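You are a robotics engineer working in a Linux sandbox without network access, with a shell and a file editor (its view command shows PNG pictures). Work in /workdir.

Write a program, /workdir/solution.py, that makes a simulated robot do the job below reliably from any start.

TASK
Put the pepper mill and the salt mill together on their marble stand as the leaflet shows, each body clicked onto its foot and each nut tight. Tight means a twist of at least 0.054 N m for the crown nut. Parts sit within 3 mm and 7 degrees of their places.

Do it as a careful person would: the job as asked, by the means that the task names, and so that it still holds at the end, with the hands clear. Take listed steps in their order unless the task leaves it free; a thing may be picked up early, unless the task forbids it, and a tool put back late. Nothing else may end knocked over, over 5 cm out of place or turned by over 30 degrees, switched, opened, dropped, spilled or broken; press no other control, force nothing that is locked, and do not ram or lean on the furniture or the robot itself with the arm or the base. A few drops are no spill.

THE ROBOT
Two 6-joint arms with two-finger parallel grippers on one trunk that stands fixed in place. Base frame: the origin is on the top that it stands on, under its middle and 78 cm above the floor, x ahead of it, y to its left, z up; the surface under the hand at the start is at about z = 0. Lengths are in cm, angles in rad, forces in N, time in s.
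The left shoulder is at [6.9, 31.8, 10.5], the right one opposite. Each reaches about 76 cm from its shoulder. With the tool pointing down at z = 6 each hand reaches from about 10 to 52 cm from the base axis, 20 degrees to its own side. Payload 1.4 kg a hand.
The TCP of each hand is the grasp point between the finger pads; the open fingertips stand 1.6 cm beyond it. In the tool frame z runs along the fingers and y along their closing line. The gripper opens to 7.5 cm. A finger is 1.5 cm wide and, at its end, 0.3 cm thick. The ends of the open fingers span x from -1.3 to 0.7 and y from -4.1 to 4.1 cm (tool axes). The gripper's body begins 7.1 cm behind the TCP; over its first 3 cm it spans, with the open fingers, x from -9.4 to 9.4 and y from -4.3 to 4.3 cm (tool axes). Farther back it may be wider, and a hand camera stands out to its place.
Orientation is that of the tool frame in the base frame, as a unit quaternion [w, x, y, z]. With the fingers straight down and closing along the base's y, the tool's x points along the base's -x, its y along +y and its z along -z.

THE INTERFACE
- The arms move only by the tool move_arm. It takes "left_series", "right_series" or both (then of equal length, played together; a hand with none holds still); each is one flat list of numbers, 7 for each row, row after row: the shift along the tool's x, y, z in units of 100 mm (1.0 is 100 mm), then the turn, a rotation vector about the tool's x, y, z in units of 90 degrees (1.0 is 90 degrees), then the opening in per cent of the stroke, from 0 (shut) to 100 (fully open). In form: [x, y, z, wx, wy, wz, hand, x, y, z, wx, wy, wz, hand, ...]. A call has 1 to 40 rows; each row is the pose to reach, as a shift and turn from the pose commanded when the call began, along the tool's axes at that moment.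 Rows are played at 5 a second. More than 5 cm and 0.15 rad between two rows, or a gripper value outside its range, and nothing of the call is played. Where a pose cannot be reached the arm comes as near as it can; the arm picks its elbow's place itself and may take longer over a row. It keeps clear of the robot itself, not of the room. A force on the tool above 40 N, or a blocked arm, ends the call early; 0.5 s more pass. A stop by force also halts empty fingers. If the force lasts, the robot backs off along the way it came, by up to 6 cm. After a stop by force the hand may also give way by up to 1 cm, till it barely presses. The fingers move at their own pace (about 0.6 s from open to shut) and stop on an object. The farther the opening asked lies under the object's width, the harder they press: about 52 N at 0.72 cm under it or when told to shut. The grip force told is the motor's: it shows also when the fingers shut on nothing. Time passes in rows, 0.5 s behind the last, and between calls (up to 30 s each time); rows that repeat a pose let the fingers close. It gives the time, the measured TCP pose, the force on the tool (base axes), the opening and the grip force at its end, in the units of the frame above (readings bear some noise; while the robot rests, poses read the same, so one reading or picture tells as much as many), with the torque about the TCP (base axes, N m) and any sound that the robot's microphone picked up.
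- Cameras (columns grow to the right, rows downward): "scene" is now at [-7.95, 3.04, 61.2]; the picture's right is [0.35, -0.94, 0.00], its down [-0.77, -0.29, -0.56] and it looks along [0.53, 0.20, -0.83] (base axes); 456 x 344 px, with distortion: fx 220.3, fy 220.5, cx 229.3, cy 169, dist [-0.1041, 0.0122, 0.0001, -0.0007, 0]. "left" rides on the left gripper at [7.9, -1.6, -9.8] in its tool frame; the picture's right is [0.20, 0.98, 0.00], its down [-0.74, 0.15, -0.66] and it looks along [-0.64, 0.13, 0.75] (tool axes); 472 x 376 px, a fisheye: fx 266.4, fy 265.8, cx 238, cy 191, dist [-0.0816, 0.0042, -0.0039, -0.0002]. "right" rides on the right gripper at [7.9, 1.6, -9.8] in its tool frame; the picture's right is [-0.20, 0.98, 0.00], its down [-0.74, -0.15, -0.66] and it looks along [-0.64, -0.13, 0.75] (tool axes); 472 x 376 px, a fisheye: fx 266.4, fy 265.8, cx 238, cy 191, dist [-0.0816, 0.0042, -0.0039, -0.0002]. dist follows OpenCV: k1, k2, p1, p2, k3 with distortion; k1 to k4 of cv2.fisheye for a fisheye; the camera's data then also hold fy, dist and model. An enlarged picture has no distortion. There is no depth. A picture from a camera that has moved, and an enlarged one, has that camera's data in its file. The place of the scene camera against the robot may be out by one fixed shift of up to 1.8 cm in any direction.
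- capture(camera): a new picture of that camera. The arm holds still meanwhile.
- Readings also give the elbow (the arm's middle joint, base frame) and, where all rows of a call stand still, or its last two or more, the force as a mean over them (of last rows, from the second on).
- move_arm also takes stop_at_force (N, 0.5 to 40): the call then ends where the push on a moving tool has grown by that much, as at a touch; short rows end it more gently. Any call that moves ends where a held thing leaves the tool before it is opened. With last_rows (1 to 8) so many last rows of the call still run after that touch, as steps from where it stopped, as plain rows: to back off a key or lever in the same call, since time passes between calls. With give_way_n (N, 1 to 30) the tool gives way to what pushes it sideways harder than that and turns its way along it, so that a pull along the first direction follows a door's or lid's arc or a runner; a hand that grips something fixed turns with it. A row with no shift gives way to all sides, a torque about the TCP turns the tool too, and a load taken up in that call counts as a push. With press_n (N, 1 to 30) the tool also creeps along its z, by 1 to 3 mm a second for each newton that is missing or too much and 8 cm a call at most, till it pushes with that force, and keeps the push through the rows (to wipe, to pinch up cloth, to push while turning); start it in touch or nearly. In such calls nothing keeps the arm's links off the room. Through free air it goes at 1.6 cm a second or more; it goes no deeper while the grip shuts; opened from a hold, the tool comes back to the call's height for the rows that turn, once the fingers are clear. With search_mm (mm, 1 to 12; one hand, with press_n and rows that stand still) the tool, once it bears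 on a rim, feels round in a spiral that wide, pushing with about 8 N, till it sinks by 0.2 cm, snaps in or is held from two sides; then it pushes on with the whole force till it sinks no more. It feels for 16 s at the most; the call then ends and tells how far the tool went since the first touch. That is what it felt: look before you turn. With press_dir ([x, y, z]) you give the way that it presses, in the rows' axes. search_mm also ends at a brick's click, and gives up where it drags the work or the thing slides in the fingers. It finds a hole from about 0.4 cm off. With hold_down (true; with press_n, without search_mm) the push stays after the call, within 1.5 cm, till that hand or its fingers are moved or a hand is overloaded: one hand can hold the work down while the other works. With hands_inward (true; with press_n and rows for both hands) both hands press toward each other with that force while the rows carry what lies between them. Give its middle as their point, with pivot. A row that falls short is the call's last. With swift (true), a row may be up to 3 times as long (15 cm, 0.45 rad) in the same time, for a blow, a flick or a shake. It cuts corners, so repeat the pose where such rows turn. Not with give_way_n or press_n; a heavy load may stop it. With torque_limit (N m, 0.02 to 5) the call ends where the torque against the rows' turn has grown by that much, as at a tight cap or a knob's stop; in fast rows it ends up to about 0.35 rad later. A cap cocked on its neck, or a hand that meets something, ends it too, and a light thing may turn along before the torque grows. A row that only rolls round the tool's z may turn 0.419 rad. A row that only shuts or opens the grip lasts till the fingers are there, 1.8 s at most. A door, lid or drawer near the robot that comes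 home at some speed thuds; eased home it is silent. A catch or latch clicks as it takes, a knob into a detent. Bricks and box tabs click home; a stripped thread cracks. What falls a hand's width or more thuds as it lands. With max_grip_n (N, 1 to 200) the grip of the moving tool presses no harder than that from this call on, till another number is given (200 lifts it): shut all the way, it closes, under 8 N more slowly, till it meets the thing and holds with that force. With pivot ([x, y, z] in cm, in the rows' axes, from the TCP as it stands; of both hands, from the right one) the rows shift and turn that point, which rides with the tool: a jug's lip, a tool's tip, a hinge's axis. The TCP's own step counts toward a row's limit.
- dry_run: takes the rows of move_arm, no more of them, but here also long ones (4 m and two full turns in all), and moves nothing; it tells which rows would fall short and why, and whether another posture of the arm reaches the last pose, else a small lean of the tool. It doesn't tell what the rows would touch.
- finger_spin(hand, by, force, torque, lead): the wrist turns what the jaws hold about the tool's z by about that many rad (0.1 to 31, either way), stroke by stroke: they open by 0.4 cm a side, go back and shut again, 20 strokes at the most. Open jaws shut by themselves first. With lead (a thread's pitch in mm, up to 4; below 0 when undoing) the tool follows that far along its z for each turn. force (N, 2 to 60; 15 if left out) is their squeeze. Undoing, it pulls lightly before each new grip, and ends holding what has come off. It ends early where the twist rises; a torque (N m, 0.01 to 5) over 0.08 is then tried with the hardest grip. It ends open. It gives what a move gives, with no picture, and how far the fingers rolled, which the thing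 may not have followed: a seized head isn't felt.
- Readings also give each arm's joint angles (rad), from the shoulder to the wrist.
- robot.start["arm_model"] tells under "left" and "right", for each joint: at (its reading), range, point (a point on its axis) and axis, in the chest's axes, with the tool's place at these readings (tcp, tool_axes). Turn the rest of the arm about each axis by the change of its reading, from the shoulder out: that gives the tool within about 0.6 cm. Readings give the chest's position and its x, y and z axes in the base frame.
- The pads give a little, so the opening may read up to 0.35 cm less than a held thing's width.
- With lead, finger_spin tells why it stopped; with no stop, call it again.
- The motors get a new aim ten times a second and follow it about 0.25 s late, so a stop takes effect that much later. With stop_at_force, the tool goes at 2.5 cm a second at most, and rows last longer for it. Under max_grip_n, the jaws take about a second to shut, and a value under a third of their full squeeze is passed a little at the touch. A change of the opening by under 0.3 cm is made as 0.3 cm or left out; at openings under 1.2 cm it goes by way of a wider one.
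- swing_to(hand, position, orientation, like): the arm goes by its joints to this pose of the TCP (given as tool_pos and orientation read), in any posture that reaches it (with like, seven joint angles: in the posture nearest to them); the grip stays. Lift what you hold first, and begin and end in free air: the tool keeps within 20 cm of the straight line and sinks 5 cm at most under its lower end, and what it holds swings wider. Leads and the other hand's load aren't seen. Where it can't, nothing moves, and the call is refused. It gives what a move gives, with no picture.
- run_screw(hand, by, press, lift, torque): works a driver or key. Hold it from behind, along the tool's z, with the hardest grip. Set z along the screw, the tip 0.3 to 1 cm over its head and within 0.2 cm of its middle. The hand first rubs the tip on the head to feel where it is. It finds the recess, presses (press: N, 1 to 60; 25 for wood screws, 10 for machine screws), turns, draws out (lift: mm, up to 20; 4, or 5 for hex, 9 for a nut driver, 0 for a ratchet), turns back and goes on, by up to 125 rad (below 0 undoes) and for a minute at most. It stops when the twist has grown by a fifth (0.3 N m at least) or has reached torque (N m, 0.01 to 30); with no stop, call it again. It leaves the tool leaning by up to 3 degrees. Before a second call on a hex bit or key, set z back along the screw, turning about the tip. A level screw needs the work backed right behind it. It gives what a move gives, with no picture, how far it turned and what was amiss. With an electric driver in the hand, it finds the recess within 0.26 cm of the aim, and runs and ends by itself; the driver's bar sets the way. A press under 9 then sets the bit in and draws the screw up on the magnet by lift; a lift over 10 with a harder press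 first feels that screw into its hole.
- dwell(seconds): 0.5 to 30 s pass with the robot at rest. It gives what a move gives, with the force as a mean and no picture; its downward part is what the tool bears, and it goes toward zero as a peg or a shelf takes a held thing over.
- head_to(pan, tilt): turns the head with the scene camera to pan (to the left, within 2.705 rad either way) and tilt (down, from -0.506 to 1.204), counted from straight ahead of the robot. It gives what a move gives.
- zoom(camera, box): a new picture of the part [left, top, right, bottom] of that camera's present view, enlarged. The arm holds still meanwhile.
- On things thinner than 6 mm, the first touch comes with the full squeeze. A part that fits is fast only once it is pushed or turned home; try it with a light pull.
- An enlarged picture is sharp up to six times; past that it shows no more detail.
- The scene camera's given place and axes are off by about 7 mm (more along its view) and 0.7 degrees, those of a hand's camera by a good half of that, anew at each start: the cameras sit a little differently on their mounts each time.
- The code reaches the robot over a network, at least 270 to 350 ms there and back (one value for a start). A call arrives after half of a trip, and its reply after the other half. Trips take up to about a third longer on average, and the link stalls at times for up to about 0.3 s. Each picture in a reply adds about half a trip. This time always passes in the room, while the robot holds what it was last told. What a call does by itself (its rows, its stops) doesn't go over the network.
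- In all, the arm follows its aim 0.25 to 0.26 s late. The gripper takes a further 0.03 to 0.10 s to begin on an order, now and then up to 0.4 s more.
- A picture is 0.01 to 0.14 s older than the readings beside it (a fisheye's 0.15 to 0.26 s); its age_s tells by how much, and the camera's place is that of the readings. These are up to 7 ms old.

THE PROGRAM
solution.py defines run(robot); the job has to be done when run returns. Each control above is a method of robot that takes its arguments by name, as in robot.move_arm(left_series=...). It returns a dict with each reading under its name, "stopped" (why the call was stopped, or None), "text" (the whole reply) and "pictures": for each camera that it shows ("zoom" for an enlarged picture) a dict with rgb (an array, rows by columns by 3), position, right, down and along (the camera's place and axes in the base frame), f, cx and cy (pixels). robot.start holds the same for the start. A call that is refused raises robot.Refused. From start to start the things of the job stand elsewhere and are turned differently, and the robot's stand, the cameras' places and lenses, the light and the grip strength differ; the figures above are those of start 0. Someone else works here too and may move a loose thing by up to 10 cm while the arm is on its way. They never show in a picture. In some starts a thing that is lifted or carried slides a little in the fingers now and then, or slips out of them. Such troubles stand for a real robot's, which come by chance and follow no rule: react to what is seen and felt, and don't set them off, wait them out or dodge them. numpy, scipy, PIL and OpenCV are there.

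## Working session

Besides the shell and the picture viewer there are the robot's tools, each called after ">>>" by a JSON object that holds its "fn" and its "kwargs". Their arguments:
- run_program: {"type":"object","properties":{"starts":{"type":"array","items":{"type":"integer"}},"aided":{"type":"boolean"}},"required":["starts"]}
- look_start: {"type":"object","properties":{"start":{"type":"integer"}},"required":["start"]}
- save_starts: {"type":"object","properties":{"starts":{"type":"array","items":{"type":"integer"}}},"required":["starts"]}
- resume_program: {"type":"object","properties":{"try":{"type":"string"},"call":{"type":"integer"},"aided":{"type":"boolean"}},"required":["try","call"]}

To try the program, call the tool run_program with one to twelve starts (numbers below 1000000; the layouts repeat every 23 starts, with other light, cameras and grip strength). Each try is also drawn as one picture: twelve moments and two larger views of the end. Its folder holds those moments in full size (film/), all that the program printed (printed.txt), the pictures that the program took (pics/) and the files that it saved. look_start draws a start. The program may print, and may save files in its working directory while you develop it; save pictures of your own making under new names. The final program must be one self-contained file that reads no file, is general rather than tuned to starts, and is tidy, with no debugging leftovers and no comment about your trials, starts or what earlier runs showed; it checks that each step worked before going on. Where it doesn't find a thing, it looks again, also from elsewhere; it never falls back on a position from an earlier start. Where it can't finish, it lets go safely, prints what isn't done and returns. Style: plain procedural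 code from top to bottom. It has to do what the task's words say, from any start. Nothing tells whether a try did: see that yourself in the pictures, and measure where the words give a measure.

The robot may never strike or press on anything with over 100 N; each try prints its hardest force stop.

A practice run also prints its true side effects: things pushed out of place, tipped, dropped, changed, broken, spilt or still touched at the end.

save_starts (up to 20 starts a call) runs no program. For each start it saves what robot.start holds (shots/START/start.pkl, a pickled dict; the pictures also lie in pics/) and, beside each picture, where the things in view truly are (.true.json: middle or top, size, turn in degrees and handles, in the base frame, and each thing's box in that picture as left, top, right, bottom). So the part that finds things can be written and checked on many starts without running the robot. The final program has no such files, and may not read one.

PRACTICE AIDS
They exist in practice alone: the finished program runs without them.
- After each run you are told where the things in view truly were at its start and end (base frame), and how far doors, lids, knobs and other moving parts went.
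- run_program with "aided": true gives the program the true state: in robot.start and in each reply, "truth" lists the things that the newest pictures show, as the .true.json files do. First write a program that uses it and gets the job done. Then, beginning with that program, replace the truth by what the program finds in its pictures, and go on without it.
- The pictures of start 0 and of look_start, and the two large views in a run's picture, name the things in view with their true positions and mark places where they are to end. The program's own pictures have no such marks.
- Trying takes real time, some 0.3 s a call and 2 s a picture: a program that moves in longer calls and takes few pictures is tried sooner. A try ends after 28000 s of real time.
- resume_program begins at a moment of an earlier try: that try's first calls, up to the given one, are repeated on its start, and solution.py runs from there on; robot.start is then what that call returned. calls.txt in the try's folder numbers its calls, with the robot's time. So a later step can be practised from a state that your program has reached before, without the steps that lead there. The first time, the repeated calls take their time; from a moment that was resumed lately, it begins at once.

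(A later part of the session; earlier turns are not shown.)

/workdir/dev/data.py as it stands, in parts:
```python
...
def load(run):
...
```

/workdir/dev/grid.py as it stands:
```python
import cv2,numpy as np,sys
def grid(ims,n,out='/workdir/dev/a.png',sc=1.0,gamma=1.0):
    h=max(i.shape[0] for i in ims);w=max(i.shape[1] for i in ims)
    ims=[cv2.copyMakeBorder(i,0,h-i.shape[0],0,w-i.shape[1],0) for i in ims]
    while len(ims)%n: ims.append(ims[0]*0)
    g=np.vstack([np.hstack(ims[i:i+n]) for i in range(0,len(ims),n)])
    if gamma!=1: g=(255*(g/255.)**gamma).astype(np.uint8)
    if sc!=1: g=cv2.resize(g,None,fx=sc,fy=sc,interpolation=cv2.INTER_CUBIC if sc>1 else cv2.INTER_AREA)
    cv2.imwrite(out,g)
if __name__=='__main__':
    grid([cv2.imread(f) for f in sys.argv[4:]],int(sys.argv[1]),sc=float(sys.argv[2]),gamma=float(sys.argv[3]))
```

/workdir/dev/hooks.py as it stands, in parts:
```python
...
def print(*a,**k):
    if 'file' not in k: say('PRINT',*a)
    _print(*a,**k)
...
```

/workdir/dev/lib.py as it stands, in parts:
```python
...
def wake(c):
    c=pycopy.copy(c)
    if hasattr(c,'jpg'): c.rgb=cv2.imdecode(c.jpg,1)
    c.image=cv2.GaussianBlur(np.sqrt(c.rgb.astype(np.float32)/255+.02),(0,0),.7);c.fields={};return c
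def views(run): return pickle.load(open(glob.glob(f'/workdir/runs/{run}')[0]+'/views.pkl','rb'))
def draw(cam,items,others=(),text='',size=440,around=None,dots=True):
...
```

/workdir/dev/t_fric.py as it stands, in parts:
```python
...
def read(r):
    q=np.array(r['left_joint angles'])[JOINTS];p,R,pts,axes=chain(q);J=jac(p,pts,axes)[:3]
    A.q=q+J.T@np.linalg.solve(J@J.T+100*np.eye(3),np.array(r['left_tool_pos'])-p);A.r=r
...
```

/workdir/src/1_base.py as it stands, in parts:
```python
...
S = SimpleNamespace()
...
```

View /workdir/dev/a.png

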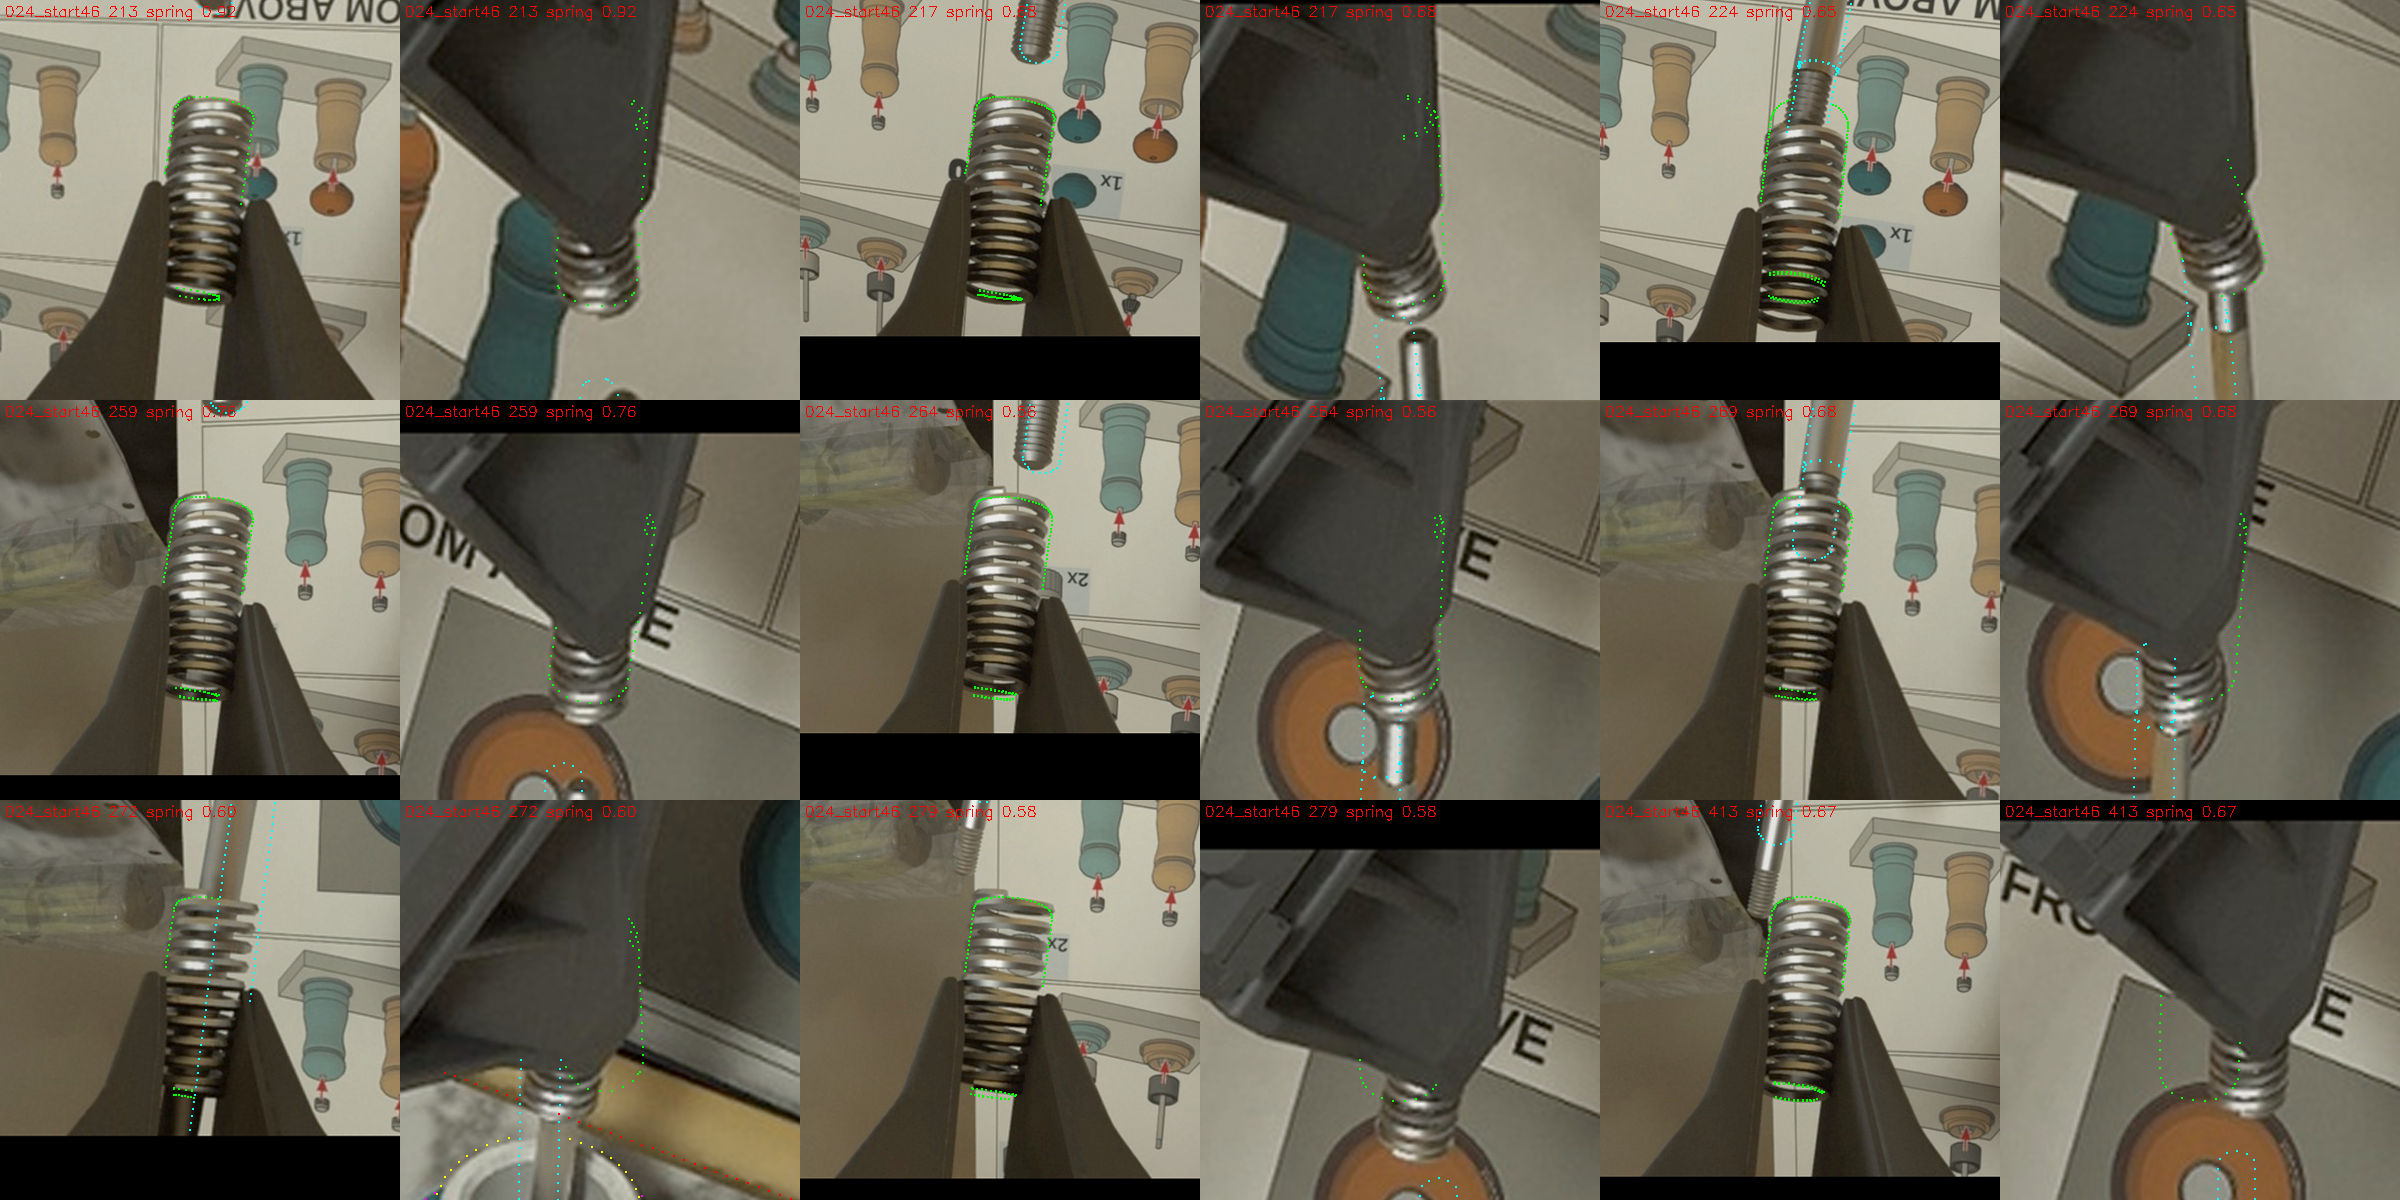

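```bash
cd /workdir/dev; cat ev_watch.py; cat lib.py | head -40; grep -h "watch spring" ../runs/024_start{39,42,44,48,49,50,51,52,54}/trace.txt | cut -c1-200
```

```text
"""ev_watch.py BATCH old|new [kinds] : errors of watch against the truth"""
import lib,os,collections,time
from lib import *
from multiprocessing import Pool
mode=sys.argv[2];kinds=sys.argv[3].split(',') if len(sys.argv)>3 else list(GRIP)
def one(d):
    run=os.path.basename(d);out=[];log=pickle.load(open(d+'/log.pkl','rb'))
    ts=np.r_[[t for l in log[:90] for t in l[2].get('truth',[]) if t['name']=='salt mill foot'][0]['centre'][:2],5.6]+[13,14.5,0];del log
    count=collections.Counter()
    for v in views(run):
        if v.fn!='watch' or v.key[1] not in kinds: continue
        count[v.key]+=1
        if count[v.key]>int(os.environ.get('MAXN',14)): continue
        vars(S).update(pickle.loads(v.post if mode=='old' else v.pre));p=S.parts[v.key]
        if mode!='old':
            if p is S.held: carried(p)
            cams=[wake(c) for c in v.cams];cams[0].pos,cams[0].R=hand_camera_pose();cams[1].pos,cams[1].R=S.lens['scene'].pos.copy(),S.lens['scene'].R.copy()
            locate(p,cams,v.reach)
        c=(on_axis(p,height(p.kind)/2)-S.stand.pos)@S.stand.R+ts
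        tt=[t for t in v.truth if p.kind in t['name'] and 'size' in t and 'holder' not in t['name']]
        if not tt: continue
        t=min(tt,key=lambda t:np.linalg.norm(c-t['centre']))
        out.append((p.kind,run[9:],v.n,c-t['centre'],lean(p)/DEG,t['tilt'],p.support,p.score,p is S.held,level_of(p)))
    return out
runs=[d for d in sorted(glob.glob(f'/workdir/runs/{sys.argv[1]}_start*')) if not d.endswith(('022_start15','022_start12'))]
t0=time.time()
with Pool(2) as P: R=sum(P.map(one,runs,1),[])
for k in kinds:
    r=[x for x in R if x[0]==k]
    if not r: continue
    bad=[x for x in r if np.linalg.norm(x[3])>.3 or abs(x[4]-x[5])>4.5];good=[x for x in r if not any(x is b for b in bad)]
    E=np.array([x[3] for x in good])
    print(k,len(r),'bad',len(bad),'mean',E.mean(0),'std',E.std(0),'support',np.percentile([x[6] for x in good],[0,5,25,50]),'score',np.percentile([x[7] for x in good],[0,5,25,50]))
    for x in bad[:int(os.environ.get('SHOW',12))]: print('    ',x[1],x[2],x[3],'lean',round(x[4]),x[5],'s',round(x[6],2),round(x[7],2),'held' if x[8] else '',round(x[9],1))
print(round(time.time()-t0))
import sys,glob,pickle,numpy as np,cv2,copy as pycopy
from types import SimpleNamespace as NS
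exec(compile(''.join(open(f).read() for f in sorted(glob.glob('/workdir/src/*.py'))),'src','exec'),globals())
from grid import grid as montage
np.set_printoptions(precision=2,suppress=True,linewidth=200)
def wake(c):
    c=pycopy.copy(c)
    if hasattr(c,'jpg'): c.rgb=cv2.imdecode(c.jpg,1)
    c.image=cv2.GaussianBlur(np.sqrt(c.rgb.astype(np.float32)/255+.02),(0,0),.7);c.fields={};return c
def views(run): return pickle.load(open(glob.glob(f'/workdir/runs/{run}')[0]+'/views.pkl','rb'))
def draw(cam,items,others=(),text='',size=440,around=None,dots=True):
    lo=np.zeros(2);span=cam.size.max()
    if around is not None:
        X,r=around;span=2*r*cam.focal[0]/np.linalg.norm(X-cam.pos);lo=project(cam,X)-span/2
    k=size/span;M=np.array([[k,0,-k*lo[0]],[0,k,-k*lo[1]]])
    im=cv2.warpAffine(np.ascontiguousarray((255*(cam.rgb[:,:,::-1]/255.)**0.75).astype(np.uint8)),M,(size,size),flags=cv2.INTER_CUBIC)
    for it,col in zip(items,[(0,255,0),(255,0,255),(0,255,255),(255,255,0),(0,0,255)]*9):
        if not dots: break
        for u,v in np.round((project(cam,outline(cam,it,list(items)+list(others))[:,:3])-lo)*k).astype(int):
            if 0<=u<size and 0<=v<size: im[v:v+2,u:u+2]=col
    cv2.putText(im,text,(4,16),0,0.5,(0,0,255),1);return im
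[212 440s] watch spring d [0.11 0.19 0.08] L 14.95 off [-0.   0.2] lean [ 0.2 -0.1] tip [-0.05  0.03] s 0.9 0.34 [1.0, 0.9] | E[0.01 0.   0.15] y177 t1 L14.8
[216 446s] watch spring d [-0.05 -0.03 -0.01] L 13.8 off [-0.24 -0.03] lean [0.9 0.6] tip [0.02 0.08] s 0.86 0.33 [1.0, 0.9] | E[-0.02  0.08 -0.  ] y178 t2 L13.8
[219 450s] watch spring d [-0.04 -0.13 -0.06] L 12.25 off [0.06 0.01] lean [3.2 1.7] tip [-0.04  0.03] s 0.85 0.3 [1.0, 0.9] | E[-0.06  0.05 -0.06] y178 t4 L12.3
[222 455s] watch spring d [0.08 0.02 0.04] L 3.36 off [-0.06 -0.05] lean [ 0.7 -0.4] tip  s 0.9 0.28 [0.9, 0.9] | E[-0.05 -0.06  0.06] y178 t0 L3.3
[226 460s] watch spring d [-0.04 -0.06 -0.01] L 1.89 off [-0.04 -0.06] lean [-0.9  0.5] tip  s 0.86 0.36 [0.9, 0.8] | E[-0.07  0.05 -0.01] y178 t0 L1.9
[236 485s] watch spring d [0.11 0.15 0.05] L 15.04 off [0.04 0.12] lean [ 0.3 -0.4] tip [-0.07  0.04] s 0.73 0.3 [1.0, 0.9] | E[0.05 0.11 0.04] y-138 t1 L15.0
[240 493s] watch spring d [ 0.06 -0.06 -0.1 ] L 13.62 off [-0.26  0.05] lean [ 1.2 -0.3] tip [0.06 0.11] s 0.73 0.24 [1.0, 0.9] | E[ 0.07  0.05 -0.08] y-137 t1 L13.7
[244 502s] watch spring d [-0.02  0.03  0.12] L 13.81 off [-0.06  0.11] lean [ 0.9 -0.8] tip [0.06 0.11] s 0.8 0.24 [1.0, 0.9] | E[0.07 0.09 0.  ] y-137 t1 L13.8
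[247 507s] watch spring d [-0.18 -0.06 -0.02] L 12.3 off [0.13 0.05] lean [ 3.9 -1.5] tip [0.1  0.03] s 0.75 0.22 [0.9, 0.9] | E[-0.08  0.   -0.01] y-137 t4 L12.2
[250 512s] watch spring d [ 0.03 -0.21  0.04] L 3.43 off [-0.04 -0.16] lean [ 0.1 -0.4] tip  s 0.89 0.26 [0.9, 0.9] | E[-0.04 -0.07  0.13] y-138 t1 L3.3
[254 519s] watch spring d [-0.08 -0.08  0.  ] L 1.9 off [-0.08 -0.08] lean [-0.  -0.4] tip  s 0.82 0.34 [0.9, 0.9] | E[-0.09  0.01  0.  ] y-139 t0 L1.9
[241 532s] watch spring d [ 0.28  0.19 -0.01] L 14.91 off [0.19 0.22] lean [-0.6  0.2] tip [0.02 0.03] s 0.87 0.31 [1.0, 0.9] | E[-0.02  0.03 -0.09] y179 t1 L15.0
[245 540s] watch spring d [-0.04 -0.04  0.04] L 14.02 off [-0.37 -0.06] lean [0.6 0.6] tip [0.04 0.04] s 0.83 0.27 [0.9, 0.9] | E[0.05 0.06 0.02] y179 t1 L14.0
[248 545s] watch spring d [-0.09 -0.01  0.07] L 12.38 off [ 0.11 -0.01] lean [4.  0.8] tip [0.1  0.02] s 0.8 0.23 [1.0, 0.9] | E[-0.09  0.01  0.07] y179 t5 L12.3
[251 551s] watch spring d [ 0.01 -0.05 -0.05] L 3.52 off [-0.08  0.04] lean [ 0.1 -0.2] tip  s 0.78 0.28 [0.9, 0.8] | E[-0.08 -0.06  0.02] y180 t0 L3.4
[255 557s] watch spring d [-0.04  0.05 -0.01] L 1.89 off [-0.04  0.05] lean [-0.4  0.3] tip  s 0.85 0.41 [0.9, 0.9] | E[-0.05 -0.04 -0.01] y179 t0 L1.9
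[265 587s] watch spring d [0.32 0.04 0.07] L 14.83 off [0.1  0.04] lean [0.4 0.1] tip [0.01 0.01] s 0.8 0.27 [1.0, 0.9] | E[ 0.01  0.04 -0.07] y166 t1 L14.9
[269 595s] watch spring d [-0.17 -0.07 -0.09] L 13.86 off [-0.36  0.07] lean [0.1 0.4] tip [-0.02 -0.01] s 0.76 0.27 [0.9, 0.9] | E[ 0.04  0.08 -0.04] y166 t1 L13.9
[272 600s] watch spring d [ 0.01 -0.06 -0.02] L 12.47 off [ 0.1  -0.05] lean [ 2.8 -0.2] tip [0.05 0.02] s 0.92 0.3 [0.9, 0.9] | E[ 0.07  0.05 -0.04] y166 t3 L12.5
[275 605s] watch spring d [-0.04  0.08  0.02] L 3.6 off [-0.06  0.16] lean [ 0.5 -0.3] tip  s 0.82 0.24 [0.9, 0.9] | E[ 0.05 -0.05  0.  ] y168 t1 L3.6
[279 611s] watch spring d [-0.05  0.05 -0.02] L 1.88 off [-0.05  0.05] lean [-0.6  0.3] tip  s 0.8 0.3 [0.9, 0.9] | E[-0.06 -0.05 -0.02] y170 t0 L1.9
[212 466s] watch spring d [0.08 0.24 0.07] L 14.9 off [-0.01  0.18] lean [0.4 0. ] tip [0.05 0.04] s 0.89 0.27 [1.0, 0.9] | E[0.   0.08 0.  ] y168 t1 L14.9
[217 476s] watch spring d [-0.05 -0.17 -0.09] L 13.79 off [-0.24 -0.  ] lean [ 1.1 -0.6] tip [0.   0.02] s 0.64 0.23 [1.0, 0.9] | E[-0.01 -0.01 -0.01] y168 t1 L13.8
[220 481s] watch spring d [-0.08  0.02  0.03] L 12.36 off [0.13 0.01] lean [ 4.2 -0.7] tip [0.11 0.04] s 0.76 0.22 [1.0, 0.9] | E[-0.07 -0.01 -0.04] y168 t3 L12.4
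[223 487s] watch spring d [ 0.05 -0.12  0.11] L 3.59 off [-0.03 -0.  ] lean [ 0.  -0.4] tip  s 0.94 0.31 [0.9, 0.9] | E[-0.03 -0.01  0.09] y168 t1 L3.5
[227 493s] watch spring d [-0.04  0.01 -0.  ] L 1.9 off [-0.04  0.01] lean [-0.2  0.1] tip  s 0.89 0.39 [0.9, 0.9] | E[-0.04  0.01 -0.  ] y168 t0 L1.9
[237 522s] watch spring d [0.09 0.14 0.06] L 14.81 off [-0.02  0.14] lean [ 0.2 -0.1] tip [0.   0.01] s 0.9 0.28 [1.0, 0.9] | E[0.08 0.03 0.01] y168 t0 L14.7
[241 528s] watch spring d [-0.05  0.03 -0.05] L 13.83 off [-0.12  0.09] lean [ 0.4 -0.3] tip [0.13 0.06] s 0.68 0.24 [1.0, 0.9] | E[0.09 0.08 0.03] y168 t0 L13.8
[244 534s] watch spring d [-0.51  0.08  0.18] L 12.55 off [-0.23  0.06] lean [ 2.7 -1.6] tip [ 0.05 -0.09] s 0.74 0.23 [1.0, 0.9] | E[-0.46  0.22  0.15] y168 t3 L12.3
[247 540s] watch spring d [ 0.2  -0.09 -0.01] L 3.33 off [-0.02  0.07] lean [ 0.6 -0.6] tip  s 0.77 0.19 [0.9, 0.8] | E[-0.3   0.15  0.23] y168 t0 L3.1
[251 546s] watch spring d [ 0.05 -0.05  0.01] L 1.91 off [ 0.05 -0.05] lean [ 0.1 -0. ] tip  s 0.83 0.3 [0.9, 0.9] | E[-0.05 -0.05  0.01] y168 t0 L1.9
[202 442s] watch spring d [0.08 0.19 0.04] L 14.79 off [0.12 0.24] lean [-0.1  0.3] tip [ 0.04 -0.01] s 0.89 0.34 [1.0, 0.9] | E[ 0.01  0.05 -0.01] y-163 t1 L14.8
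[206 449s] watch spring d [-0.05 -0.12  0.09] L 14.03 off [-0.28 -0.15] lean [0.6 1. ] tip [ 0.03 -0.01] s 0.88 0.33 [1.0, 0.9] | E[ 0.03 -0.03  0.03] y-163 t1 L13.9
[209 453s] watch spring d [ 0.01  0.03 -0.01] L 12.2 off [0.2  0.11] lean [4.  2.8] tip [0.3  0.18] s 0.66 0.27 [1.0, 0.9] | E[ 0.   -0.02  0.1 ] y-163 t5 L12.1
[212 459s] watch spring d [-0.08 -0.05 -0.03] L 3.44 off [-0.09  0.02] lean [-0.1 -0.3] tip  s 0.72 0.27 [0.9, 0.8] | E[ 0.01 -0.09  0.14] y-164 t0 L3.3
[216 466s] watch spring d [-0.05  0.06 -0.01] L 1.89 off [-0.05  0.06] lean [-0.1  0. ] tip  s 0.84 0.36 [0.9, 0.8] | E[-0.05  0.06 -0.01] y-164 t0 L1.9
[225 490s] watch spring d [0.19 0.03 0.02] L 14.76 off [0.23 0.04] lean [ 0.3 -0.1] tip [-0.01 -0.02] s 0.7 0.28 [1.0, 0.9] | E[ 0.04  0.04 -0.04] y-176 t1 L14.8
[229 498s] watch spring d [-0.03 -0.08  0.03] L 13.92 off [-0.24 -0.12] lean [0.6 0.2] tip [0.13 0.05] s 0.58 0.21 [1.0, 0.8] | E[0.08 0.09 0.02] y-176 t0 L13.9
[233 508s] watch spring d [-0.02  0.03 -0.04] L 13.9 off [-0.17  0.03] lean [ 0.2 -0.3] tip [0.11 0.04] s 0.63 0.22 [1.0, 0.8] | E[0.04 0.02 0.  ] y-176 t0 L13.9
[236 514s] watch spring d [-0.09  0.   -0.01] L 12.26 off [0.26 0.07] lean [3.2 0.1] tip [0.23 0.07] s 0.83 0.21 [1.0, 0.9] | E[-0.07 -0.03 -0.04] y-177 t3 L12.3
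[239 520s] watch spring d [ 0.05 -0.15  0.08] L 3.45 off [ 0.01 -0.03] lean [-0.3 -0.3] tip  s 0.91 0.23 [0.9, 0.9] | E[ 0.   -0.04  0.05] y-177 t0 L3.4
[243 527s] watch spring d [ 0.04 -0.05 -0.01] L 1.89 off [ 0.04 -0.05] lean [ 0.2 -0.4] tip  s 0.84 0.35 [0.9, 0.9] | E[-0.05 -0.06 -0.01] y178 t0 L1.9
[211 451s] watch spring d [ 0.17  0.16 -0.09] L 14.68 off [0.13 0.17] lean [-0.  -0.2] tip [-0.05  0.06] s 0.83 0.26 [1.0, 0.9] | E[-0.07 -0.03 -0.12] y179 t0 L14.8
[216 463s] watch spring d [ 0.04 -0.18  0.14] L 14.02 off [-0.16 -0.09] lean [0.8 0.5] tip [-0.05  0.06] s 0.78 0.25 [1.0, 0.9] | E[0.05 0.02 0.02] y179 t1 L14.0
[219 469s] watch spring d [-0.02  0.02 -0.09] L 13.93 off [-0.23 -0.03] lean [0.5 0.5] tip [-0.07  0.05] s 0.76 0.25 [1.0, 0.9] | E[-0.01 -0.02 -0.07] y179 t1 L14.0
[222 474s] watch spring d [-0.02  0.03 -0.03] L 12.58 off [0.1  0.05] lean [2.7 1.3] tip [-0.04  0.05] s 0.86 0.25 [1.0, 0.9] | E[-0.03 -0.02  0.08] y179 t3 L12.5
[225 479s] watch spring d [-0.06  0.    0.14] L 3.44 off [-0.15  0.01] lean [ 0.2 -0. ] tip  s 0.88 0.3 [0.9, 0.9] | E[-0.05  0.01  0.04] y179 t0 L3.4
[229 484s] watch spring d [-0.15 -0.01 -0.01] L 1.89 off [-0.15 -0.01] lean [ 0.1 -0.1] tip  s 0.87 0.38 [0.9, 1.0] | E[-0.04 -0.01 -0.01] y179 t0 L1.9
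[239 508s] watch spring d [0.18 0.06 0.14] L 15.19 off [0.13 0.01] lean [-0.1 -0.2] tip [ 0.   -0.01] s 0.83 0.32 [1.0, 0.9] | E[0.02 0.01 0.09] y-155 t0 L15.1
[243 516s] watch spring d [-0.04 -0.13 -0.07] L 13.77 off [-0.21 -0.13] lean [ 1. -0.] tip [0.07 0.03] s 0.9 0.29 [1.0, 0.9] | E[ 0.01  0.07 -0.03] y-155 t1 L13.8
[246 521s] watch spring d [ 0.04  0.01 -0.01] L 13.8 off [-0.02  0.11] lean [ 0.6 -0.5] tip [0.11 0.05] s 0.87 0.28 [1.0, 0.9] | E[0.09 0.1  0.  ] y-155 t1 L13.8
[249 526s] watch spring d [-0.19 -0.06 -0.27] L 11.95 off [0.21 0.03] lean [ 3.7 -1. ] tip [ 0.19 -0.02] s 0.76 0.28 [1.0, 0.9] | E[-0.1   0.   -0.35] y-154 t4 L12.2
[252 532s] watch spring d [ 0.02 -0.02  0.41] L 3.68 off [-0.05  0.11] lean [ 0.2 -0.2] tip  s 0.81 0.23 [0.9, 0.9] | E[-0.04  0.    0.08] y-154 t0 L3.5
[256 538s] watch spring d [-0.07  0.02  0.01] L 1.91 off [-0.07  0.02] lean [-0.2 -0.1] tip  s 0.82 0.33 [0.9, 0.9] | E[-0.07  0.02  0.01] y-153 t0 L1.9
[235 524s] watch spring d [-0.04  0.33  0.03] L 14.8 off [-0.12  0.2 ] lean [ 0.2 -0.3] tip [-0.    0.01] s 0.81 0.26 [1.0, 0.9] | E[-0.02 -0.    0.  ] y-151 t1 L14.8
[240 535s] watch spring d [ 0.02 -0.08  0.  ] L 13.71 off [-0.09 -0.06] lean [0.3 0.3] tip [0.09 0.06] s 0.67 0.27 [1.0, 0.9] | E[0.02 0.05 0.01] y-150 t0 L13.7
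[243 540s] watch spring d [-0.11 -0.03  0.15] L 12.6 off [ 0.13 -0.06] lean [1.8 0.6] tip [ 0.06 -0.04] s 0.84 0.23 [1.0, 0.9] | E[-0.12 -0.05  0.2 ] y-150 t2 L12.4
[246 546s] watch spring d [ 0.04 -0.22 -0.15] L 3.13 off [0.01 0.05] lean [ 0.1 -0.3] tip  s 0.88 0.31 [0.9, 0.9] | E[-0.09  0.04  0.03] y-150 t0 L3.1
[250 553s] watch spring d [-0.07 -0.05  0.01] L 1.91 off [-0.07 -0.05] lean [-0. -0.] tip  s 0.87 0.37 [0.9, 1.0] | E[-0.07  0.05  0.01] y-151 t0 L1.9
[261 578s] watch spring d [0.08 0.17 0.07] L 14.83 off [0.08 0.05] lean [ 0.2 -0.3] tip [0.06 0.04] s 0.62 0.25 [1.0, 0.9] | E[0.09 0.05 0.03] y-166 t1 L14.8
[266 590s] watch spring d [-0.03 -0.04 -0.02] L 13.61 off [-0.08 -0.06] lean [ 1.2 -0.1] tip [0.14 0.06] s 0.6 0.19 [1.0, 0.9] | E[0.05 0.04 0.01] y-165 t0 L13.6
[271 596s] watch spring d [-0.01  0.01  0.05] L 13.71 off [0.11 0.05] lean [ 1.2 -0.7] tip [0.07 0.04] s 0.74 0.19 [1.0, 0.9] | E[0.04 0.03 0.01] y-165 t0 L13.7
[275 608s] watch spring d [-0.01  0.   -0.03] L 13.68 off [0.05 0.03] lean [ 1.3 -0.8] tip [0.06 0.03] s 0.71 0.19 [1.0, 0.9] | E[0.08 0.   0.08] y-165 t0 L13.6
[278 613s] watch spring d [-0.2  -0.02 -0.07] L 12.4 off [ 0.16 -0.03] lean [ 3.2 -1.2] tip [ 0.25 -0.03] s 0.63 0.16 [1.0, 0.9] | E[-0.17 -0.06 -0.01] y-165 t2 L12.4
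[281 618s] watch spring d [-0.14 -0.22  0.3 ] L 3.7 off [-0.22 -0.19] lean [-0.1 -0.2] tip  s 0.64 0.15 [0.9, 1.0] | E[-0.23 -0.09  0.3 ] y-166 t1 L3.4
[285 625s] watch spring d [ 0.   -0.15 -0.01] L 1.89 off [ 0.   -0.15] lean [ 0.2 -0.2] tip  s 0.88 0.34 [0.9, 0.9] | E[ 0.   -0.06 -0.01] y-166 t0 L1.9
[203 421s] watch spring d [0.08 0.26 0.15] L 14.91 off [-0.01  0.22] lean [-0.   0.1] tip [-0.05  0.11] s 0.88 0.27 [1.0, 0.9] | E[-0.01  0.12  0.01] y-148 t0 L14.9
[208 432s] watch spring d [-0.12 -0.18 -0.06] L 13.73 off [-0.3  -0.07] lean [0.7 0.8] tip [-0.14  0.04] s 0.74 0.23 [1.0, 0.9] | E[-0.08  0.05  0.03] y-148 t1 L13.7
[211 437s] watch spring d [-0.09  0.08 -0.02] L 12.34 off [-0.03  0.02] lean [3.  1.3] tip [-0.07  0.04] s 0.7 0.19 [1.0, 0.9] | E[-0.16  0.05  0.04] y-148 t4 L12.3
[214 442s] watch spring d [ 0.06 -0.16  0.16] L 3.41 off [-0.02 -0.1 ] lean [0.5 0.3] tip  s 0.89 0.28 [0.9, 0.9] | E[-0.11  0.01  0.21] y-147 t1 L3.2
[218 447s] watch spring d [-0.14 -0.01  0.01] L 1.91 off [-0.14 -0.01] lean [-0.2 -0.1] tip  s 0.84 0.39 [0.9, 0.9] | E[-0.05 -0.01  0.01] y-147 t0 L1.9
[228 473s] watch spring d [0.03 0.16 0.09] L 14.78 off [0.13 0.17] lean [0.3 0. ] tip [-0.02  0.05] s 0.89 0.29 [1.0, 0.9] | E[-0.06  0.07 -0.02] y-161 t0 L14.7
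[233 483s] watch spring d [ 0.   -0.06  0.  ] L 13.77 off [-0.17  0.05] lean [0.8 0.5] tip [0.06 0.09] s 0.88 0.3 [1.0, 0.8] | E[ 0.05  0.07 -0.03] y-161 t1 L13.8
[236 486s] watch spring d [-0.    0.03 -0.03] L 12.45 off [0.15 0.02] lean [3.  0.4] tip [0.1  0.07] s 0.83 0.25 [1.0, 0.8] | E[ 0.02  0.13 -0.05] y-161 t3 L12.5
[239 492s] watch spring d [-0.09 -0.09  0.1 ] L 3.44 off [-0.09 -0.04] lean [ 0.3 -0.3] tip  s 0.89 0.24 [0.9, 1.0] | E[-0.09  0.05  0.14] y-161 t0 L3.3
[243 497s] watch spring d [-0.08 -0.09  0.04] L 1.94 off [-0.08 -0.09] lean [-0.9  0.2] tip  s 0.81 0.3 [0.9, 0.8] | E[-0.    0.02  0.04] y-161 t0 L1.9
[214 460s] watch spring d [0.02 0.26 0.13] L 14.95 off [-0.01  0.39] lean [0.3 0.1] tip [-0.02  0.03] s 0.9 0.36 [1.0, 0.9] | E[-0.    0.09  0.05] y-153 t1 L14.9
[218 467s] watch spring d [ 0.03 -0.   -0.1 ] L 13.67 off [-0.1   0.04] lean [0.8 0.2] tip [0.07 0.09] s 0.87 0.35 [1.0, 0.9] | E[ 0.02  0.05 -0.03] y-153 t1 L13.6
[221 471s] watch spring d [-0.12 -0.11 -0.01] L 12.18 off [ 0.13 -0.02] lean [3.5 0.5] tip [ 0.09 -0.  ] s 0.77 0.3 [1.0, 0.9] | E[-0.18 -0.01 -0.03] y-153 t4 L12.2
[224 477s] watch spring d [ 0.08 -0.2   0.07] L 3.27 off [ 0.06 -0.07] lean [ 0.3 -0.1] tip  s 0.68 0.29 [0.9, 0.7] | E[-0.03 -0.07  0.07] y-153 t1 L3.2
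[228 483s] watch spring d [ 0.04 -0.07  0.  ] L 1.9 off [ 0.04 -0.07] lean [-0.4  0.1] tip  s 0.82 0.36 [0.9, 0.8] | E[-0.08  0.04  0.  ] y-153 t0 L1.9
[238 512s] watch spring d [0.27 0.09 0.1 ] L 14.89 off [ 0.2 -0.1] lean [-0.3 -0. ] tip [0.09 0.1 ] s 0.65 0.25 [1.0, 0.8] | E[-0.01  0.   -0.01] y-167 t0 L14.8
[243 524s] watch spring d [-0.13 -0.07  0.02] L 13.89 off [-0.28 -0.09] lean [ 0.8 -0.2] tip [0.04 0.08] s 0.62 0.23 [1.0, 0.9] | E[0.04 0.01 0.09] y-167 t1 L13.8
[246 531s] watch spring d [-0.05  0.01 -0.01] L 13.9 off [-0.24  0.07] lean [ 0.2 -0.4] tip [0.04 0.07] s 0.68 0.19 [1.0, 0.9] | E[-0.03  0.06  0.  ] y-167 t1 L13.8
[251 536s] watch spring d [-0.1  -0.1  -0.12] L 12.19 off [ 0.11 -0.05] lean [ 3.1 -1.1] tip [ 0.06 -0.02] s 0.68 0.2 [1.0, 0.9] | E[-0.11  0.02 -0.01] y-167 t4 L12.2
[254 544s] watch spring d [-0.03 -0.14  0.2 ] L 3.58 off [-0.11 -0.18] lean [1.3 0. ] tip  s 0.62 0.19 [0.9, 0.9] | E[-0.08 -0.08  0.18] y-165 t1 L3.4
[258 550s] watch spring d [-0.05 -0.12  0.02] L 1.92 off [-0.05 -0.12] lean [-0.2 -0.1] tip  s 0.84 0.35 [0.9, 0.9] | E[-0.05 -0.02  0.02] y-165 t0 L1.9
[212 455s] watch spring d [0.05 0.16 0.13] L 14.92 off [0.08 0.34] lean [ 0.1 -0.1] tip [-0.03  0.03] s 0.92 0.33 [1.0, 0.9] | E[-0.02  0.03  0.02] y-129 t1 L14.9
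[216 462s] watch spring d [ 0.04 -0.03 -0.  ] L 13.79 off [-0.09  0.06] lean [ 0.6 -0.2] tip [-0.03  0.03] s 0.85 0.3 [1.0, 0.9] | E[-0.07  0.05  0.09] y-129 t1 L13.7
[219 467s] watch spring d [-0.09 -0.06 -0.01] L 12.33 off [ 0.2  -0.02] lean [ 2.8 -0.8] tip [ 0.11 -0.03] s 0.87 0.28 [1.0, 0.9] | E[-0.13 -0.03  0.13] y-129 t4 L12.2
[222 472s] watch spring d [ 0.04 -0.18  0.03] L 3.36 off [-0.07 -0.09] lean [0.1 0.1] tip  s 0.87 0.3 [0.9, 0.9] | E[-0.06  0.01  0.16] y-130 t1 L3.2
[226 477s] watch spring d [-0.01 -0.08  0.  ] L 1.9 off [-0.01 -0.08] lean [-0.1 -0. ] tip  s 0.84 0.37 [0.9, 1.0] | E[-0.01  0.02  0.  ] y-130 t0 L1.9
[236 503s] watch spring d [0.01 0.16 0.1 ] L 15.02 off [0.11 0.07] lean [-0.5  0.1] tip [0.06 0.04] s 0.91 0.28 [1.0, 0.8] | E[0.09 0.07 0.02] y-169 t1 L15.0
[240 510s] watch spring d [-0.05  0.01  0.02] L 13.65 off [-0.    0.05] lean [ 0.7 -0.3] tip [0.12 0.08] s 0.68 0.21 [1.0, 0.8] | E[0.01 0.04 0.05] y-169 t0 L13.6
[243 515s] watch spring d [-0.17 -0.04  0.06] L 12.53 off [ 0.09 -0.13] lean [ 1.8 -0.6] tip [ 0.19 -0.03] s 0.55 0.16 [1.0, 0.9] | E[-0.17  0.06  0.13] y-169 t2 L12.4
[246 521s] watch spring d [-0.06 -0.21  0.07] L 3.36 off [-0.11 -0.18] lean [ 0.7 -0.6] tip  s 0.77 0.21 [0.9, 0.9] | E[-0.19 -0.1   0.26] y-169 t1 L3.1
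[250 528s] watch spring d [-0.12 -0.03 -0.02] L 1.88 off [-0.12 -0.03] lean [ 0.2 -0. ] tip  s 0.85 0.3 [0.9, 0.7] | E[-0.01 -0.03 -0.02] y-168 t0 L1.9
```

```bash
cd /workdir; for d in runs/022_start* runs/024_start*; do [ -f $d/trace.txt ] || continue; python3 - $d <<'E'
import sys,re,numpy as np
np.set_printoptions(precision=2,suppress=True)
T=open(sys.argv[1]+'/trace.txt').read().split('\n')
E=[];sup=[]
for l in T:
    m=re.search(r'watch (ring|head|nut|spring) .* L ([\d.]+) off.*\[([\d.]+), ([\d.]+)\] \| E\[(.*?)\]',l)
    if m and float(m[2])>8 and m[1]!='spring': E.append(np.array(m[5].split(),float));sup.append(float(m[3]))
r=[l for l in T if 'ready' in l]
print(sys.argv[1][5:],len(E),np.median(E,0) if E else '',np.median(sup) if E else '',r[0][r[0].index('ready'):] if r else '')
E
done
```

```text
022_start0 2 [-0.03  0.01  0.  ] 1.0 ready (array([39.01, 29.83,  5.75]), np.float64(0.9454559904255279)) 8 [ 7.55 -1.21 -9.48] [-9.22  2.49 62.36]
022_start10 33 [-0.02 -0.03 -0.02] 1.0 ready (array([38.19, 29.74,  5.77]), np.float64(0.9506333549173211)) 8 [  8.1   -1.52 -10.21] [-11.28   6.83  64.33]
022_start11 127 [-0.11 -0.07 -0.02] 1.0 ready (array([33.42, 30.24,  5.68]), np.float64(0.9686871682261599)) 8 [ 7.77 -1.84 -9.89] [-9.97  4.28 64.02]
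022_start12 2 [0.02 0.11 0.01] 1.0 ready (array([33.12, 29.66,  5.61]), np.float64(0.9756877223484492)) 8 [  8.12  -1.46 -10.  ] [-9.8   6.72 63.76]
022_start13 32 [0.01 0.01 0.02] 1.0 ready (array([40.1 , 25.61,  5.59]), np.float64(0.947418764034907)) 8 [ 7.49 -1.14 -9.21] [-9.    6.65 60.78]
022_start15 2 [ 0.65 -0.36 -0.29] 0.95 ready (array([35.07, 24.41,  3.82]), np.float64(0.9352783898546083)) 8 [  8.45  -1.6  -10.04] [-7.33  4.23 61.85]
022_start2 1 [ 0.    0.07 -0.02] 1.0 ready (array([33.84, 34.59,  5.67]), np.float64(0.9623408761040749)) 8 [ 7.79 -1.21 -9.76] [-9.04  5.34 63.11]
022_start21 0   ready (array([34.6 , 20.51,  5.73]), np.float64(0.9706432376400196)) 8 [ 8.24 -1.35 -9.97] [-8.12  2.79 63.44]
022_start3 148 [-0.06  0.01 -0.01] 0.9 ready (array([40.25, 31.04,  5.63]), np.float64(0.9654484160320751)) 8 [ 7.78 -2.07 -9.63] [-7.99  4.67 63.8 ]
022_start4 0   ready (array([39.16, 30.29,  5.9 ]), np.float64(0.9540704502210171)) 8 [  8.28  -2.14 -10.32] [-8.16  5.35 63.34]
022_start6 0   ready (array([39.18, 26.03,  5.67]), np.float64(0.9479117052176514)) 8 [  8.45  -1.43 -10.54] [-7.84  3.81 62.19]
022_start8 49 [-0.02  0.02  0.03] 0.9 ready (array([38.55, 19.85,  5.8 ]), np.float64(0.967956349554688)) 8 [  8.04  -1.57 -10.65] [-9.71  2.44 63.21]
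024_start39 35 [-0.01  0.07  0.04] 0.9 ready (array([37.64, 31.09,  6.19]), np.float64(0.9695490037871374)) 8 [  8.66  -1.89 -10.3 ] [-10.52   5.19  62.91]
024_start42 32 [-0.01  0.01  0.01] 0.9 ready (array([33.22, 25.28,  5.99]), np.float64(0.9601938772832167)) 8 [ 7.8  -1.67 -9.51] [-11.52   3.55  63.07]
024_start44 33 [0.03 0.06 0.03] 1.0 ready (array([34.71, 20.67,  5.68]), np.float64(0.9657416414260471)) 8 [  8.33  -1.66 -10.25] [-6.03  4.1  62.  ]
024_start46 2 [ 0.2  -0.25 -0.27] 0.8500000000000001 ready (array([39.33, 29.67,  5.84]), np.float64(0.7716353334588547)) 8 [ 7.77 -2.06 -9.65] [-6.62  2.88 62.35]
024_start48 34 [0.03 0.01 0.03] 0.9 ready (array([34.01, 34.79,  5.85]), np.float64(0.7757454287666814)) 8 [ 7.73 -1.52 -9.59] [-11.34   7.17  62.44]
024_start49 39 [0.   0.03 0.03] 1.0 ready (array([40.55, 30.49,  5.84]), np.float64(0.9465191964865536)) 8 [  8.57  -1.55 -10.62] [-6.62  7.1  64.07]
024_start50 34 [0.04 0.02 0.02] 1.0 ready (array([39.4 , 30.56,  5.94]), np.float64(0.9160921371061038)) 8 [ 7.91 -2.25 -9.43] [-6.58  5.94 63.3 ]
024_start51 35 [-0.04  0.06  0.05] 1.0 ready (array([41.29, 30.7 ,  5.63]), np.float64(0.9587719972717436)) 8 [ 7.94 -1.76 -9.66] [-7.49  4.8  63.39]
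024_start52 34 [-0.03  0.04  0.04] 0.9 ready (array([39.37, 26.23,  5.69]), np.float64(0.9538302605164336)) 8 [ 7.47 -1.76 -9.53] [-6.83  3.26 62.45]
024_start54 36 [-0.01  0.04  0.03] 1.0 ready (array([38.7 , 19.97,  5.8 ]), np.float64(0.9527575818167345)) 8 [  8.25  -1.59 -10.1 ] [-8.51  5.09 61.36]
```

```bash
cd /workdir/dev; cat sur_r.py | head -40; cat > cs.py <<'E'
from lib import *
ims=[]
for run in sys.argv[1:]:
    V=views(run)
    ck=sorted(glob.glob(f'/workdir/runs/{run}/ck_*'))[0];vars(S).update(pickle.load(open(ck,'rb')))
    sc=[v for v in V if v.fn=='look' and v.args[-1]=='scene' and v.n<40]
    print(run,[v.n for v in sc])
    cam=wake(sc[-1].cams[0]);cam.pos,cam.R=S.lens['scene'].pos,S.lens['scene'].R
    ims.append(draw(cam,[S.stand],[],run,900))
montage(ims,2)
E
OMP_NUM_THREADS=1 python3 cs.py 024_start46 024_start48
```

```text
import lib,replay,os,time
from lib import *
ims=[];st={}
for run in sys.argv[1:]:
    r=replay.robot_for(run);t0=time.time();get_ready(r)
    rec=[];_l=lib.look
    def lk(*a): c=_l(*a);rec.append(c);return c
    lib.look=lk;survey(0);lib.look=_l
    truth=[t for l in r.log[:75] for t in l[2].get('truth',[])];ts=np.r_[[t for t in truth if t['name']=='marble mill stand'][0]['centre'][:2],5.6]
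    o=''
    for (m,k),p in S.parts.items():
        c=(on_axis(p,height(k)/2)-S.stand.pos)@S.stand.R+ts
        tt=[t for t in truth if k in t['name'] and 'size' in t and 'holder' not in t['name']]
        if not tt: continue
        t=min(tt,key=lambda t:np.linalg.norm(c-t['centre']))
        o+=f' {m[0]}{k}:{np.linalg.norm(c-t["centre"]):.1f}/{p.score:.2f}'+(f'(lean {lean(p)/DEG:.1f} true {t["tilt"]} s{p.support:.2f})' if k=='shaft' else '')
    print(run,len(S.parts),o,round(time.time()-t0),flush=True)
    st[run]=(pickle.dumps({k:v for k,v in vars(S).items() if k not in('robot','lens')}),[NS(**{k:v for k,v in vars(c).items() if k not in('image','fields')}) for c in rec],truth,ts)
pickle.dump(st,open(f'sur_{os.getpid()%2}_{sys.argv[1]}.pkl','wb'))
024_start46 [5, 6]
024_start48 [5, 6]
```

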